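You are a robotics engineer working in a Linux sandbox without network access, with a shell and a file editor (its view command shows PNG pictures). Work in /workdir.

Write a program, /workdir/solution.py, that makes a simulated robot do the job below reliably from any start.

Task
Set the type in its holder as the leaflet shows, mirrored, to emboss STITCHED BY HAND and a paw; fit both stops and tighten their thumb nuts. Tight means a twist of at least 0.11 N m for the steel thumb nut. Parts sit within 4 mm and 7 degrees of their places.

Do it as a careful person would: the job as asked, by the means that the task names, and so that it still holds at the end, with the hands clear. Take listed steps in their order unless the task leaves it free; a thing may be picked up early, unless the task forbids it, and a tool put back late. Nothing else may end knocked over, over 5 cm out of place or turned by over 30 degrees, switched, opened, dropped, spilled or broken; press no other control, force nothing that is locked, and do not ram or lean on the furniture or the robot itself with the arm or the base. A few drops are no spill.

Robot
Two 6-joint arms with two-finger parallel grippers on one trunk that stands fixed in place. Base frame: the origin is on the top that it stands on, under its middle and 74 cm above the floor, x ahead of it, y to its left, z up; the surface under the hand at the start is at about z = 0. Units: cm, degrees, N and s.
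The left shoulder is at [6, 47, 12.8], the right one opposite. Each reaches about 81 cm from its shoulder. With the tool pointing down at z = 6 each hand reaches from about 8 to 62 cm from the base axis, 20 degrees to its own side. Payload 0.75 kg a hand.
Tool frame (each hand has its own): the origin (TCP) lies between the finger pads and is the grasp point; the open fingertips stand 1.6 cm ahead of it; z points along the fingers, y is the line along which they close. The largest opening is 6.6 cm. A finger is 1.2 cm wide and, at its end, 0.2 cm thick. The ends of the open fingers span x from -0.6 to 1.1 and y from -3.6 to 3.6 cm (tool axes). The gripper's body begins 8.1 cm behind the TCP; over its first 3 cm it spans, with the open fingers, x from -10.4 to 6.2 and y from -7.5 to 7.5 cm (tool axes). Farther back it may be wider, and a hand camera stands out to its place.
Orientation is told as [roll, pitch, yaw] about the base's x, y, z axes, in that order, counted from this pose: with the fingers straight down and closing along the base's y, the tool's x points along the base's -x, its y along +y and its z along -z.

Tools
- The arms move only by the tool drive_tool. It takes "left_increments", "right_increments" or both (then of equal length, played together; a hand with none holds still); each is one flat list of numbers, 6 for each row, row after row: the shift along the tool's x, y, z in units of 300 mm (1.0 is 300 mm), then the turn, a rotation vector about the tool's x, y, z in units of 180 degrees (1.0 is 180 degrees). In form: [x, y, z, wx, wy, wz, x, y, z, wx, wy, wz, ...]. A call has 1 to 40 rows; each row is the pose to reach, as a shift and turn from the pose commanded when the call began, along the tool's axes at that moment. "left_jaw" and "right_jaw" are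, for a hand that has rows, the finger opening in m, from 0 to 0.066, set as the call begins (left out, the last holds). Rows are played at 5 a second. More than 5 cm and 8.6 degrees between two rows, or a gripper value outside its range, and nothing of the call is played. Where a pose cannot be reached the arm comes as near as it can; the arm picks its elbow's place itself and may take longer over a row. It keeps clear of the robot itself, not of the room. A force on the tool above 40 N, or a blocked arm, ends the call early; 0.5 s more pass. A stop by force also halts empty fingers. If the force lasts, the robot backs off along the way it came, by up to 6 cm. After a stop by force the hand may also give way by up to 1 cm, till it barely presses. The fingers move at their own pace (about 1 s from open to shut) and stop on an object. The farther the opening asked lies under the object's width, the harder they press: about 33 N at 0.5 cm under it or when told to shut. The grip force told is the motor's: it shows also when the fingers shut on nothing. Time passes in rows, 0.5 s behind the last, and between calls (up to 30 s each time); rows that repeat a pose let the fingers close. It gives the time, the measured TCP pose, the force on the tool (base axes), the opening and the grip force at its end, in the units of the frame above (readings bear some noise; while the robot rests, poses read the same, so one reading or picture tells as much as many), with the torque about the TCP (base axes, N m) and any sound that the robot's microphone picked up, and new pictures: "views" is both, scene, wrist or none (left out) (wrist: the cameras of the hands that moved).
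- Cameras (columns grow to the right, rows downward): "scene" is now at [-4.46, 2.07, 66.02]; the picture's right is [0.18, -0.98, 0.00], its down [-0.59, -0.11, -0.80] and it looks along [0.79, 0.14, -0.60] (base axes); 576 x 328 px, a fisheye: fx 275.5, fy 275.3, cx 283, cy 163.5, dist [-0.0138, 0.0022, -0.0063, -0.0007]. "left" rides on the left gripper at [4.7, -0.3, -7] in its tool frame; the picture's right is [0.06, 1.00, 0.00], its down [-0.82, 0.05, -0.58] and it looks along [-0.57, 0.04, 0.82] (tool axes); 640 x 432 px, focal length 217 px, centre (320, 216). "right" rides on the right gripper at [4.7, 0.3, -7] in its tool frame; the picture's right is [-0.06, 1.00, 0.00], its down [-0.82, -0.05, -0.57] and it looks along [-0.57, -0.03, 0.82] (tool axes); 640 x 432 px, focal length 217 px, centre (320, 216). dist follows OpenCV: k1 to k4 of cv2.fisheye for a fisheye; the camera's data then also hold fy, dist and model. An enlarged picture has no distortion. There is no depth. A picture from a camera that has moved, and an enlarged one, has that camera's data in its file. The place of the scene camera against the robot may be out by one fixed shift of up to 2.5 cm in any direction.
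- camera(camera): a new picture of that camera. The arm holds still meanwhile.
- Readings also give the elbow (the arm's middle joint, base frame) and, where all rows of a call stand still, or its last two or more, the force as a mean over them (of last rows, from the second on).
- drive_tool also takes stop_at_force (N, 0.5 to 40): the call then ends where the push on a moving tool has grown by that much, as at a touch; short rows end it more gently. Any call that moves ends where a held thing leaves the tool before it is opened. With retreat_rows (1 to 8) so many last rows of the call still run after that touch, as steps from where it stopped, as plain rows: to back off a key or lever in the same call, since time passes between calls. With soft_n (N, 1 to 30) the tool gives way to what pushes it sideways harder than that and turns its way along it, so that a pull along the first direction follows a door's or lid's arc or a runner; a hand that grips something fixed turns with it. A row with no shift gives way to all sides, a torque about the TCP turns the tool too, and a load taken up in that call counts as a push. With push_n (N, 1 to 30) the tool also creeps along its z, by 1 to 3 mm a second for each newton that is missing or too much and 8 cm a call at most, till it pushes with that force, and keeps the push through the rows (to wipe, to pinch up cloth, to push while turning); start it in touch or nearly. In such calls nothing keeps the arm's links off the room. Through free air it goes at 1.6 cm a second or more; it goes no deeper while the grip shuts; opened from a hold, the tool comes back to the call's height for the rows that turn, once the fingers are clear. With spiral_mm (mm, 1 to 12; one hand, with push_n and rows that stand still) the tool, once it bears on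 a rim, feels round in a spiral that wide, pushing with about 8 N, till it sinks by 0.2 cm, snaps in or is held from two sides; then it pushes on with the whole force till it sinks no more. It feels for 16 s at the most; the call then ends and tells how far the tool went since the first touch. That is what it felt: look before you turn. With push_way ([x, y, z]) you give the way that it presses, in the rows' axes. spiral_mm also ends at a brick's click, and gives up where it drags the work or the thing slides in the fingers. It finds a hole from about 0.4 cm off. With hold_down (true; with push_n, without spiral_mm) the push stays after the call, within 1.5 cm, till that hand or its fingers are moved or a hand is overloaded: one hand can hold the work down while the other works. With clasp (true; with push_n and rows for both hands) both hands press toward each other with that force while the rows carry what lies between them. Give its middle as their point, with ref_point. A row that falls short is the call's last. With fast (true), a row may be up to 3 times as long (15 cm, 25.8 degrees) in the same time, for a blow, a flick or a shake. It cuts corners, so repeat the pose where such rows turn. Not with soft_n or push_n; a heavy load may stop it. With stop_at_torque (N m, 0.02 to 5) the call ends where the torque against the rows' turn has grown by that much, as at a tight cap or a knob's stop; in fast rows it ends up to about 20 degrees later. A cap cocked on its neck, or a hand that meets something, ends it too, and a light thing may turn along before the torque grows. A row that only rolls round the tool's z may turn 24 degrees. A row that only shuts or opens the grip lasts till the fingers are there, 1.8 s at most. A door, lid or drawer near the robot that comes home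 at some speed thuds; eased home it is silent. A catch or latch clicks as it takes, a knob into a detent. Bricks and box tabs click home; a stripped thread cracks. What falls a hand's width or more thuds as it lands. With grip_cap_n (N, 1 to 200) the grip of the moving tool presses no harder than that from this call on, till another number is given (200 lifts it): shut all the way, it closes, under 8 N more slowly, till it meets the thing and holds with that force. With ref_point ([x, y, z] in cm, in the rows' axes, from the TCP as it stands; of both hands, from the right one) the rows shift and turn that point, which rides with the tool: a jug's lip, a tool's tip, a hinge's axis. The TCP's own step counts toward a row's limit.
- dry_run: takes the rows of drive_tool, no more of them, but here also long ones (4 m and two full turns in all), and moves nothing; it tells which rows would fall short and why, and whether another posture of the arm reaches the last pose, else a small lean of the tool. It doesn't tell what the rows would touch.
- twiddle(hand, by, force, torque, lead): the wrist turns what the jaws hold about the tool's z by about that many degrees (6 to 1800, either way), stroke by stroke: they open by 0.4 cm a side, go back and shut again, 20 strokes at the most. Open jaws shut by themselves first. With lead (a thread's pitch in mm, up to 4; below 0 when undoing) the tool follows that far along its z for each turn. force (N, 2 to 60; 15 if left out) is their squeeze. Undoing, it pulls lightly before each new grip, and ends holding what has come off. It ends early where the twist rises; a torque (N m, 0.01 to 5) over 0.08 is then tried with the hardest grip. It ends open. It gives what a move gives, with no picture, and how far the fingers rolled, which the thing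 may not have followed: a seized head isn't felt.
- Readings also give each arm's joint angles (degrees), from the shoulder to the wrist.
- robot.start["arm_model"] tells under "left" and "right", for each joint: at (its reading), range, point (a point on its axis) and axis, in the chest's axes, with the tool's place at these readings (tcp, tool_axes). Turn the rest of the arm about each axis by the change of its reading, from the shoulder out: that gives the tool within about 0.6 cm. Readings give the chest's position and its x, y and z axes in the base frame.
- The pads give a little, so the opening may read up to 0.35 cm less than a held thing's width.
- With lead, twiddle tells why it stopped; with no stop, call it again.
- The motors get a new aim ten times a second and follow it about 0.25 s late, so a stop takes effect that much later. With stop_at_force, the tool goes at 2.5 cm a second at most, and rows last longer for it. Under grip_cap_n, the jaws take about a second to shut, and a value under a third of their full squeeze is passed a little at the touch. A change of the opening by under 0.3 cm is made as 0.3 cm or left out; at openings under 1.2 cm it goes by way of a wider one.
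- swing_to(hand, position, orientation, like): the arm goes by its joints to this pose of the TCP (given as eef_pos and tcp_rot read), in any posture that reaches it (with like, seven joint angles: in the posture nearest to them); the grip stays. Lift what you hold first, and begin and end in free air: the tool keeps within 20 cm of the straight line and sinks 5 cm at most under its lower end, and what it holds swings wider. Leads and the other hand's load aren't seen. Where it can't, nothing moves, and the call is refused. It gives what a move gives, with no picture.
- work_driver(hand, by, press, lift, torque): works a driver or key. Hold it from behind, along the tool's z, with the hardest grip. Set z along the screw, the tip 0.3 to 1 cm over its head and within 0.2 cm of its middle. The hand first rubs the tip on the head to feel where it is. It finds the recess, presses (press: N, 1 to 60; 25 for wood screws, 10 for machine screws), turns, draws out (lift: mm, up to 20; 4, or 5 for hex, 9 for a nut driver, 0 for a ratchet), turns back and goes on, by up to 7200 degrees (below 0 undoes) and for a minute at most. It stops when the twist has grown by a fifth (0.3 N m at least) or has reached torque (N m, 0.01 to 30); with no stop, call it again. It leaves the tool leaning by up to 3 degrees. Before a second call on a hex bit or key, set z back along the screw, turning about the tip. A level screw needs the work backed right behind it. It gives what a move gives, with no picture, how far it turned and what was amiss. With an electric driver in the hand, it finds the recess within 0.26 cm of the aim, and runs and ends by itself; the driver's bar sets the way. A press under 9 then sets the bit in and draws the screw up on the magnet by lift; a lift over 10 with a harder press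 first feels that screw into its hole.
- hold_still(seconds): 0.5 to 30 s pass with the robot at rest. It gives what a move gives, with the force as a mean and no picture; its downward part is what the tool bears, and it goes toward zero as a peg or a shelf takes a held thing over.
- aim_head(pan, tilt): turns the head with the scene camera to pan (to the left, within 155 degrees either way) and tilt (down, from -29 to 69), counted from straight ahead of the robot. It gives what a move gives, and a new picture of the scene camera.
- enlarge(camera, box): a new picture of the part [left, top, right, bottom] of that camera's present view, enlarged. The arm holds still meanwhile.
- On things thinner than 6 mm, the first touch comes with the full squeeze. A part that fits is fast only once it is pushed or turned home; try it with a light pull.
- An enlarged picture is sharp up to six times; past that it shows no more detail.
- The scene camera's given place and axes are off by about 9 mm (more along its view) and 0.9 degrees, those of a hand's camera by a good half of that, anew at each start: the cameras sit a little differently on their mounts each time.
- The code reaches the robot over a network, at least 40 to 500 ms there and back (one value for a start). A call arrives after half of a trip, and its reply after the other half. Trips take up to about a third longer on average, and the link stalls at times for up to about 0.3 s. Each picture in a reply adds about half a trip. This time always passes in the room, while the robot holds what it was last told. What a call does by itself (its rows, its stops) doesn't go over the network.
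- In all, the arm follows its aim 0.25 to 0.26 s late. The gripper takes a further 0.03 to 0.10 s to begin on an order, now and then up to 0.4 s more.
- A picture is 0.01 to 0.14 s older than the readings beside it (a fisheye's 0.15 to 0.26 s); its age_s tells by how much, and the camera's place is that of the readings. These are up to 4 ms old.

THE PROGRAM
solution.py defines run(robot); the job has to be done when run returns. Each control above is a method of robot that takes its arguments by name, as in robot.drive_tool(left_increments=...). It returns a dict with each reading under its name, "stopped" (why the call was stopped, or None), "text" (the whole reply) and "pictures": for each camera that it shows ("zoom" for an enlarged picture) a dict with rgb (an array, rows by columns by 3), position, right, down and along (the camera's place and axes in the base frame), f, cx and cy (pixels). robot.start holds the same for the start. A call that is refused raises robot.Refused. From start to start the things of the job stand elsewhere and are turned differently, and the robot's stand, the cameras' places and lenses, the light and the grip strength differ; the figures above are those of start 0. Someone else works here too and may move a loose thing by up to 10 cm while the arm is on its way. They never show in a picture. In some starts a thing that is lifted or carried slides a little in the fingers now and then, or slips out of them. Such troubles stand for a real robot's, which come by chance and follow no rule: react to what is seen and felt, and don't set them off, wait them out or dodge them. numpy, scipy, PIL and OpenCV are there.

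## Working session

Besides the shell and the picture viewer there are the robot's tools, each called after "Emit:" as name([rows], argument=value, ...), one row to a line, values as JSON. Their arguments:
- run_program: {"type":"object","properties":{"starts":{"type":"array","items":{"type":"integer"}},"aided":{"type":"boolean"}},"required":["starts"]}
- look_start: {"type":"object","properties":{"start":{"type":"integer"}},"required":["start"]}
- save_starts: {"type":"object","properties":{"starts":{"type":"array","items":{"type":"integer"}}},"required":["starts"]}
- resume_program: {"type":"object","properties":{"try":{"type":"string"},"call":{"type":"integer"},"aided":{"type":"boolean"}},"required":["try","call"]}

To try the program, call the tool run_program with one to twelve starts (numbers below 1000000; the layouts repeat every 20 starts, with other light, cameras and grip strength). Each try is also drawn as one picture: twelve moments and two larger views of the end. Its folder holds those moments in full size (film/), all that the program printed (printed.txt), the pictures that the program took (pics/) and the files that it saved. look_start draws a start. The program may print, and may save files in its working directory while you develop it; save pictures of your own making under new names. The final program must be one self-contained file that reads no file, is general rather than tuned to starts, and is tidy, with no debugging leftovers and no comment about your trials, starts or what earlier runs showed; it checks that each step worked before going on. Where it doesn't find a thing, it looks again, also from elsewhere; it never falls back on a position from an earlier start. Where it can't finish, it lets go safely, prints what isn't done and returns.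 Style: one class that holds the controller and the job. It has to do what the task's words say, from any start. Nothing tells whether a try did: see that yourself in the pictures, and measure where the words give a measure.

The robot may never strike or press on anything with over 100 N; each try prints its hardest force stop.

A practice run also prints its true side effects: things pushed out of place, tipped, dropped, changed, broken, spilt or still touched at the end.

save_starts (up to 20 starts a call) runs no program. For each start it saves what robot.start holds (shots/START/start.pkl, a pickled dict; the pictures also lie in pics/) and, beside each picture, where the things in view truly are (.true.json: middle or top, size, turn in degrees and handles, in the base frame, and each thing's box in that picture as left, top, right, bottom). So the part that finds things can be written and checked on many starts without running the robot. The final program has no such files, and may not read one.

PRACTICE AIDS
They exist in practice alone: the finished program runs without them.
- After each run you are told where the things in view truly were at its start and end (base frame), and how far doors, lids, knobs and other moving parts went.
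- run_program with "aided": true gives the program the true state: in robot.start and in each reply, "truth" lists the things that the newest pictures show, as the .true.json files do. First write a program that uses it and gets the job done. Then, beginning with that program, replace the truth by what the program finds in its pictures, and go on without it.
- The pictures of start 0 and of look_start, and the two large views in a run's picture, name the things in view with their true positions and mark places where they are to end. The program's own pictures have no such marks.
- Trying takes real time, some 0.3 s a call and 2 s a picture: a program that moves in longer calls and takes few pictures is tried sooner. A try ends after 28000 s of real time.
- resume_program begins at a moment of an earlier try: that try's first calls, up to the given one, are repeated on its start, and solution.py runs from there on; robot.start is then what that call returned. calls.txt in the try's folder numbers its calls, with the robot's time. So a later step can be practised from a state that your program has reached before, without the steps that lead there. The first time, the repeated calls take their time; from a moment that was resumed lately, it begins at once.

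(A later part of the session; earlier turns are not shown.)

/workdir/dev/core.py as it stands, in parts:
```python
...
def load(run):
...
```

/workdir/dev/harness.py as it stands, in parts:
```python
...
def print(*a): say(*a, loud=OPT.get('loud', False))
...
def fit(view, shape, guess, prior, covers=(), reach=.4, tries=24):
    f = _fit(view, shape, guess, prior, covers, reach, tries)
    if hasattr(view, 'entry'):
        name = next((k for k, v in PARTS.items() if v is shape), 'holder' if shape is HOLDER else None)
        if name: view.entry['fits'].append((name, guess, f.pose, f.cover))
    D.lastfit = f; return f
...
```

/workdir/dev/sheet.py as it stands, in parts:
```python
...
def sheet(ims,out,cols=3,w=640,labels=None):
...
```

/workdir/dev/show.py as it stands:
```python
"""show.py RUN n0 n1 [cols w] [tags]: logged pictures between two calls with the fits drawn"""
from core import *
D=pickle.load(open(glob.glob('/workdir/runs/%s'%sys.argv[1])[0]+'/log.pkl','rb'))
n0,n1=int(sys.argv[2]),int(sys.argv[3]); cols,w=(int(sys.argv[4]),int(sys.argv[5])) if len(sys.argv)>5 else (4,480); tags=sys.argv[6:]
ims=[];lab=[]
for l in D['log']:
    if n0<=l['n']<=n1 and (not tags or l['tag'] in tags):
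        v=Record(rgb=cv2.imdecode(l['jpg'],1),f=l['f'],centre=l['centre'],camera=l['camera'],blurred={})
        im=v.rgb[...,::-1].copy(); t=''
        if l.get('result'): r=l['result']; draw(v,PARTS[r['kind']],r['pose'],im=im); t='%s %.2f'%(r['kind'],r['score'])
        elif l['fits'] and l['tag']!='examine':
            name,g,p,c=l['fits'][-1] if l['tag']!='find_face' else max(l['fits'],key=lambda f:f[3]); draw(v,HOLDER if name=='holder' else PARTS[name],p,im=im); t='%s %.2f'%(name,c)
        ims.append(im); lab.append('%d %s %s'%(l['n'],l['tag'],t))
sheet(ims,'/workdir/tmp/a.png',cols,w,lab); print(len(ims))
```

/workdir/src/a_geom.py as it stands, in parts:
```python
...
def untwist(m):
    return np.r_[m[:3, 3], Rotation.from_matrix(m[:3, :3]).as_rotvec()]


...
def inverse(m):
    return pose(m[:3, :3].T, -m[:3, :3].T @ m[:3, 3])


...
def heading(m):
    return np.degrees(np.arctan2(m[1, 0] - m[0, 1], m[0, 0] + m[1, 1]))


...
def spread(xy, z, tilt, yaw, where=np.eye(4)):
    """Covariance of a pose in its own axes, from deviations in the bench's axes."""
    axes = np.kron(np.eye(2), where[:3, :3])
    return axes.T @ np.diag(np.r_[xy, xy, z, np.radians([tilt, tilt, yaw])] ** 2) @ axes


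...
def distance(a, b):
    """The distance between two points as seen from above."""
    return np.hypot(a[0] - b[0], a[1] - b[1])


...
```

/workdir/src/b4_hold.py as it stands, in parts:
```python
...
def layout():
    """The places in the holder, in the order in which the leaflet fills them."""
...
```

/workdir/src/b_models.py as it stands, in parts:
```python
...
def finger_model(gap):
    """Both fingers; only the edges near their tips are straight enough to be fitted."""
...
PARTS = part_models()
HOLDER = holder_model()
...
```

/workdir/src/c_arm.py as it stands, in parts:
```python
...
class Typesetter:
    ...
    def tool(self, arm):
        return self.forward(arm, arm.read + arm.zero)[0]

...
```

```bash
cd /workdir/dev; cat > s1.py <<'E'
from core import *
ims=[];lab=[]
def V(l): return Record(rgb=cv2.imdecode(l['jpg'],1),f=l['f'],centre=l['centre'],camera=l['camera'],blurred={})
for run in ['015_start19','015_start0']:
    D=pickle.load(open('/workdir/runs/%s/log.pkl'%run,'rb')); k=0
    for l in D['log']:
        if l['fits'] and ((l.get('result') and l['result']['kind']=='space') or (l['tag']!='examine' and l['fits'][-1][0]=='space')) and k<6:
            ims.append(V(l).rgb[...,::-1].copy()); lab.append('%s %d %s'%(run[4:],l['n'],l['tag'])); k+=1
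sheet(ims,'/workdir/tmp/a.png',4,480,lab)
E
python s1.py
```

```text
(no output)
```

View /workdir/tmp/a.png

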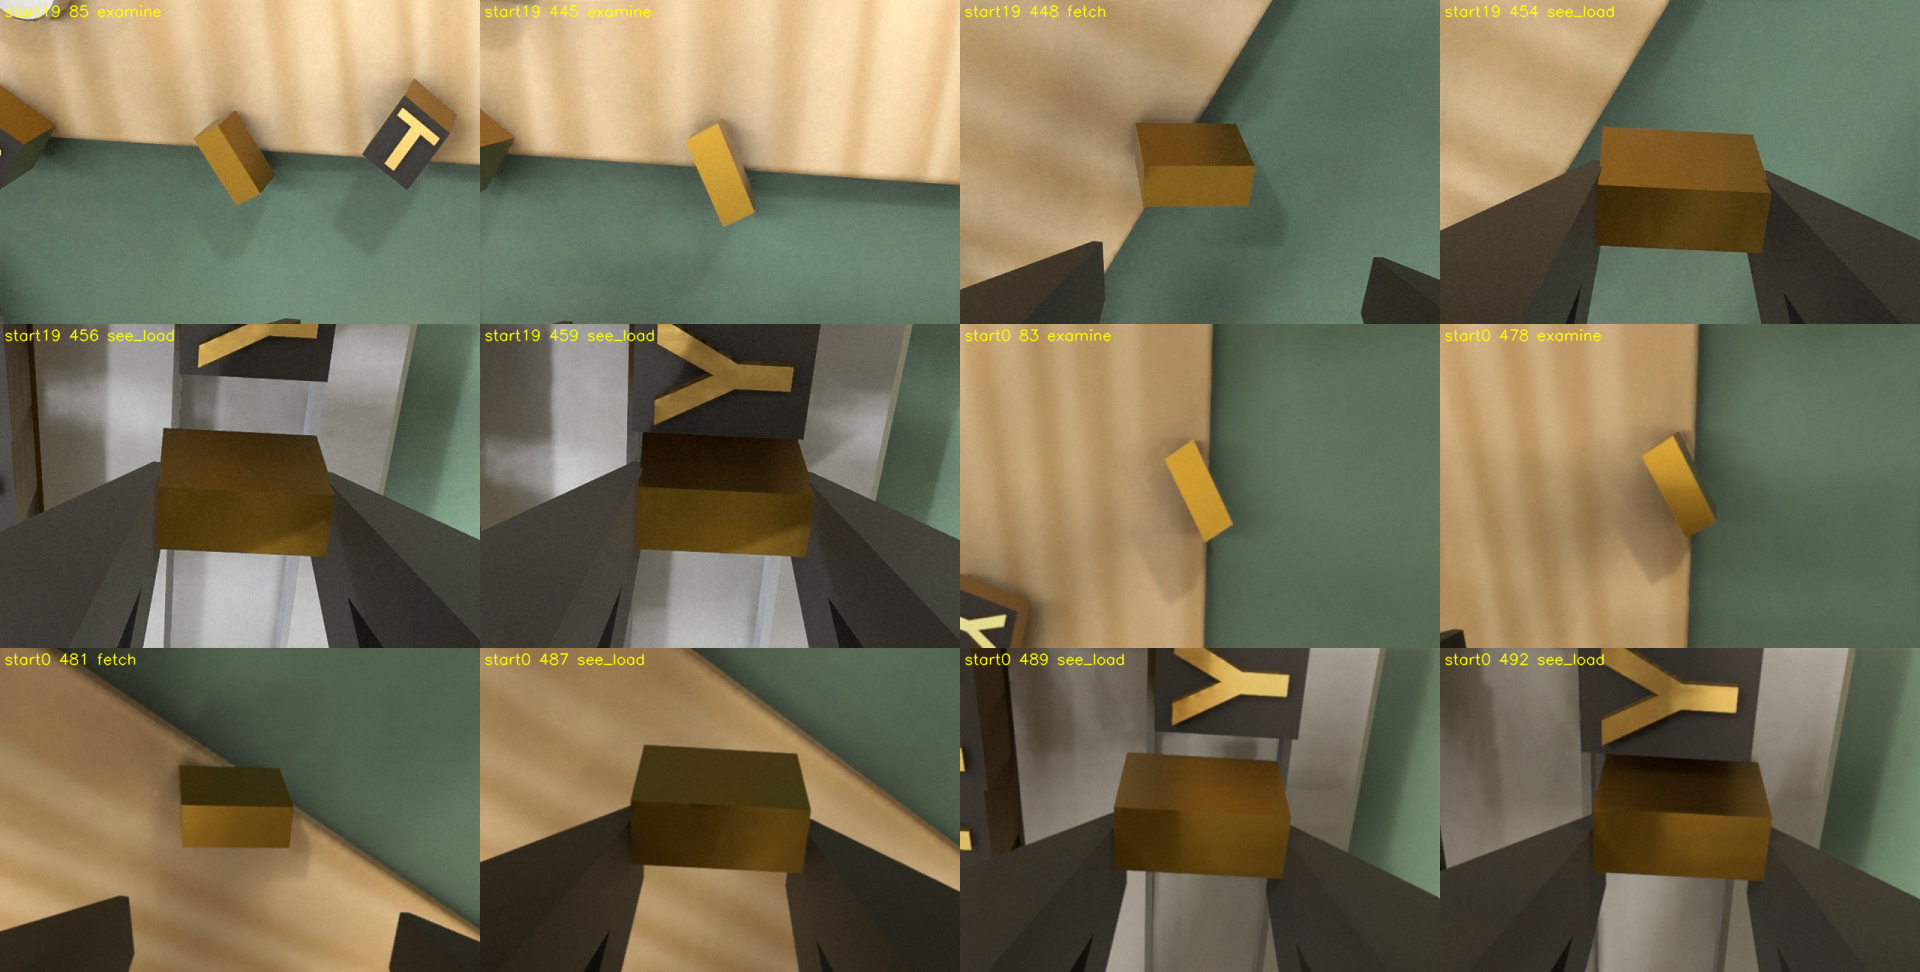

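```bash
cd /workdir/dev; cat > h2.py <<'E'
from core import *
def V(l): return Record(rgb=cv2.imdecode(l['jpg'],1),f=l['f'],centre=l['centre'],camera=l['camera'],blurred={})
def p6(m):
    v = untwist(m); return np.r_[v[:3], np.degrees(v[3:])]
P=layout(); cov={}
for run in ['015_start0','015_start19','015_start6','015_start5']:
    D=pickle.load(open('/workdir/runs/%s/log.pkl'%run,'rb')); L=D['log']
    H=[l for l in L if l['tag']=='see_holder' and l['by']=='see_fitted']
    print(run,[tuple(np.r_[(inverse(H[0]['fits'][-1][2])@l['fits'][-1][2])[:2,3],heading(l['fits'][-1][2])-heading(H[0]['fits'][-1][2])].round(1).tolist()) for l in H][::2])
    for l in L:
        if l['fits'] and l['tag'] in('fetch','see_load','see_holder','see_fitted'): cov.setdefault(l['tag'],[]).append(l['fits'][-1][3])
    o=[]
    for l in L:
        if l['tag']=='see_fitted':
            kind,_,lp,c=l['fits'][-1]; hp=l['holder']
            k=min((i for i,p in enumerate(P) if p.kind==kind),key=lambda i:distance((hp@P[i].pose)[:,3],lp[:,3]))
            covers=[(finger_model(l['gap']),l['tool']),(HOLDER,hp)]+[(PARTS[p.kind],hp@p.pose) for p in P[:k]]
            f=fit(V(l),PARTS[kind],hp@P[k].pose,spread(.2,.15,1.5,2),covers,.5,60); d=p6(inverse(hp@P[k].pose)@f.pose)
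            o.append('%s %.2f %.2f %.2f c%.2f'%(kind,*d[:3],f.cover))
    print(' | '.join(o))
for k,v in cov.items(): print(k,np.sort(v)[:8],np.median(v))
a=D['arms'][0]; print(a.points,a.limits,a.tool[:3,3],np.linalg.norm(a.points[2]-a.points[1])+np.linalg.norm(a.points[4]-a.points[2]))
E
python h2.py
```

```text
015_start0 []
S 0.00 0.04 0.09 c0.83 | T -0.07 -0.03 0.12 c0.78 | I 0.12 -0.05 0.25 c0.69 | T 0.12 0.03 0.22 c0.59 | C -0.15 0.00 0.08 c0.81 | H -0.02 0.06 0.17 c0.69 | E -0.00 0.03 0.15 c0.79 | D 0.00 0.03 0.11 c0.72 | B 0.00 -0.01 0.07 c0.82 | Y -0.04 -0.03 0.01 c0.90 | space 0.10 0.00 0.17 c0.92 | H 0.08 -0.02 0.09 c0.82 | A 0.05 0.01 0.05 c0.79 | N 0.05 -0.02 -0.00 c0.73
015_start19 []
S -0.07 -0.04 0.02 c0.89 | T -0.16 -0.00 0.11 c0.85 | T -0.01 -0.02 0.09 c0.87 | I 0.00 -0.07 0.09 c0.64 | T 0.00 0.00 0.07 c0.74 | C 0.00 -0.01 0.07 c0.69 | H 0.06 -0.03 0.08 c0.68 | E 0.07 -0.03 0.07 c0.78 | D -0.00 -0.00 0.06 c0.71 | B 0.07 0.06 -0.00 c0.78 | Y 0.11 0.09 0.07 c0.78 | space 0.02 0.06 -0.04 c0.91
015_start6 []
S -0.10 0.03 0.09 c0.91 | T 0.04 -0.01 0.09 c0.69 | I 0.09 -0.02 0.20 c0.67 | T 0.01 -0.00 0.09 c0.71 | C -0.02 0.01 0.07 c0.84 | H 0.11 -0.05 0.05 c0.85 | E 0.21 0.02 0.21 c0.77 | D 0.13 -0.02 0.18 c0.74 | B -0.07 0.04 0.04 c0.84
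015_start5 []
S 0.05 -0.03 0.04 c0.89 | T 0.02 0.03 -0.05 c0.40 | T -0.02 0.12 -0.18 c0.45
fetch [0.01 0.02 0.56 0.69 0.69 0.69 0.7  0.71] 0.8661021959193058
see_load [0.58 0.59 0.64 0.65 0.66 0.66 0.67 0.67] 0.8205262683289984
see_holder [0.49 0.51 0.51 0.52 0.54 0.55 0.55 0.56] 0.6869122998262809
see_fitted [0.59 0.6  0.64 0.68 0.69 0.69 0.7  0.7 ] 0.7972214798280974
[[ 6.   47.01  7.98]
 [ 6.   47.01 12.78]
 [18.98 28.12 33.04]
 [29.88 12.25 38.44]
 [35.33  4.31 41.14]
 [35.23  4.45 30.67]] [[-175. -104.    2. -175. -105. -175.]
 [ 175.   70.  178.  175.  126.  175.]] [35.16  4.58 21.17] 60.58799960281324
```

```bash
cd /workdir/dev; cat > h3.py <<'E'
from core import *
for run in sys.argv[1:]:
    D=pickle.load(open('/workdir/runs/%s/log.pkl'%run,'rb')); L=D['log']
    H=[l['fits'][-1][2] for l in L if l['tag']=='see_holder']
    print(run,[tuple(np.r_[(inverse(H[0])@h)[:2,3],heading(h)-heading(H[0])].round(1).tolist()) for h in H][2::6])
E
python h3.py 015_start0 015_start19 015_start6; python show.py 015_start0 0 16 3 640; cat p1.py
```

```text
015_start0 [(0.0, -0.0, 0.0), (-0.1, 0.0, -0.0), (-0.2, 0.0, 0.2), (-0.2, -0.0, 0.1), (-0.2, 0.0, 0.1), (-0.2, 0.0, 0.0), (-0.0, 0.0, -0.0)]
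015_start19 [(0.0, 0.0, 0.3), (-0.1, -0.0, 0.3), (-0.1, -0.1, 0.3), (-0.1, 0.0, 0.6), (-0.0, 0.0, 0.4), (-0.0, -0.0, 0.3)]
015_start6 [(0.0, -0.0, -0.0), (-0.1, 0.1, 0.0), (-0.0, -0.0, 0.0), (-0.1, -0.0, 0.0), (0.0, 0.1, 0.0)]
6
"""offline: the planner on all layouts, with perfect execution"""
from core import *
import time,multiprocessing as mp
exec(''.join(open('/workdir/src/%s.py'%n).read() for n in ('b4_hold','c_arm','d_calibrate','e_survey','f_plan','g_handle','h_job')))
class Off(Typesetter):
    def __init__(s): pass
def one(R):
    r,parts,log,truth,furn,holder=R; o=Off(); o.arms=load(r)['arms']; o.holder=holder; o.parts=parts; o.places=layout()
    o.furniture=[(LEAFLET,furn[0][1]),(BOARD,furn[1][1]),(BOARD,furn[2][1])]; out=[r[9:]]; t0=time.time()
    if not o.workable(holder,REACH):
        others = o.furniture + [(PARTS[part.kind], part.pose) for part in o.parts]
        for step in sorted(product(np.arange(-4, 4.1, .5), repeat=2), key=np.linalg.norm):
            g=shift(*step)@holder
            if o.workable(g,REACH-.7) and all(separation(HOLDER,g,*x)>.4 for x in around(others,g[:,3],11)): o.holder=g; out.append('drag %.1f,%.1f'%step); break
        else: out.append('NODRAG')
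    for place in o.places:
        for k in range(6):
            fitting=[p for p in o.parts if p.kind==place.kind]; unread=[p for p in o.parts if p.kind in PLAIN and place.kind not in ('stop','nut')]
            if not fitting+unread: out.append('(no %s)'%place.kind); break
            p=max(fitting or unread,key=lambda part: part.score - lean(part.pose) / 90); p.kind=place.kind
            t=time.time()
            try: plan=o.plan(p,place)
            except RuntimeError as e: out.append('FAIL:%s%s'%(p.kind,centre(p))); o.forget(p); break
            t=time.time()-t
            if plan.goal is None:
                o.forget(p); place.found=place.pose
                if plan.room<.2: out.append('%s~%.2f'%(p.kind,plan.room))
                break
            out.append('%s:%d>%d t%d%s%s'%(p.kind,lean(p.pose),lean(plan.goal),180-lean(plan.pose@plan.grip),'' if plan.room>.29 else '~%.2f'%plan.room,'' if t<3 else ' (%ds)'%t)); p.pose=plan.goal if lean(plan.goal)<170 or p.kind not in ('nut','stop') else plan.goal@spun(p.kind,'x',180)
        else: out.append('LOOP')
    return ' | '.join(out)
if __name__=='__main__':
    for l in mp.Pool(2).imap(one,pickle.load(open('/workdir/tmp/g3.pkl','rb'))): print(l,flush=True)
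```

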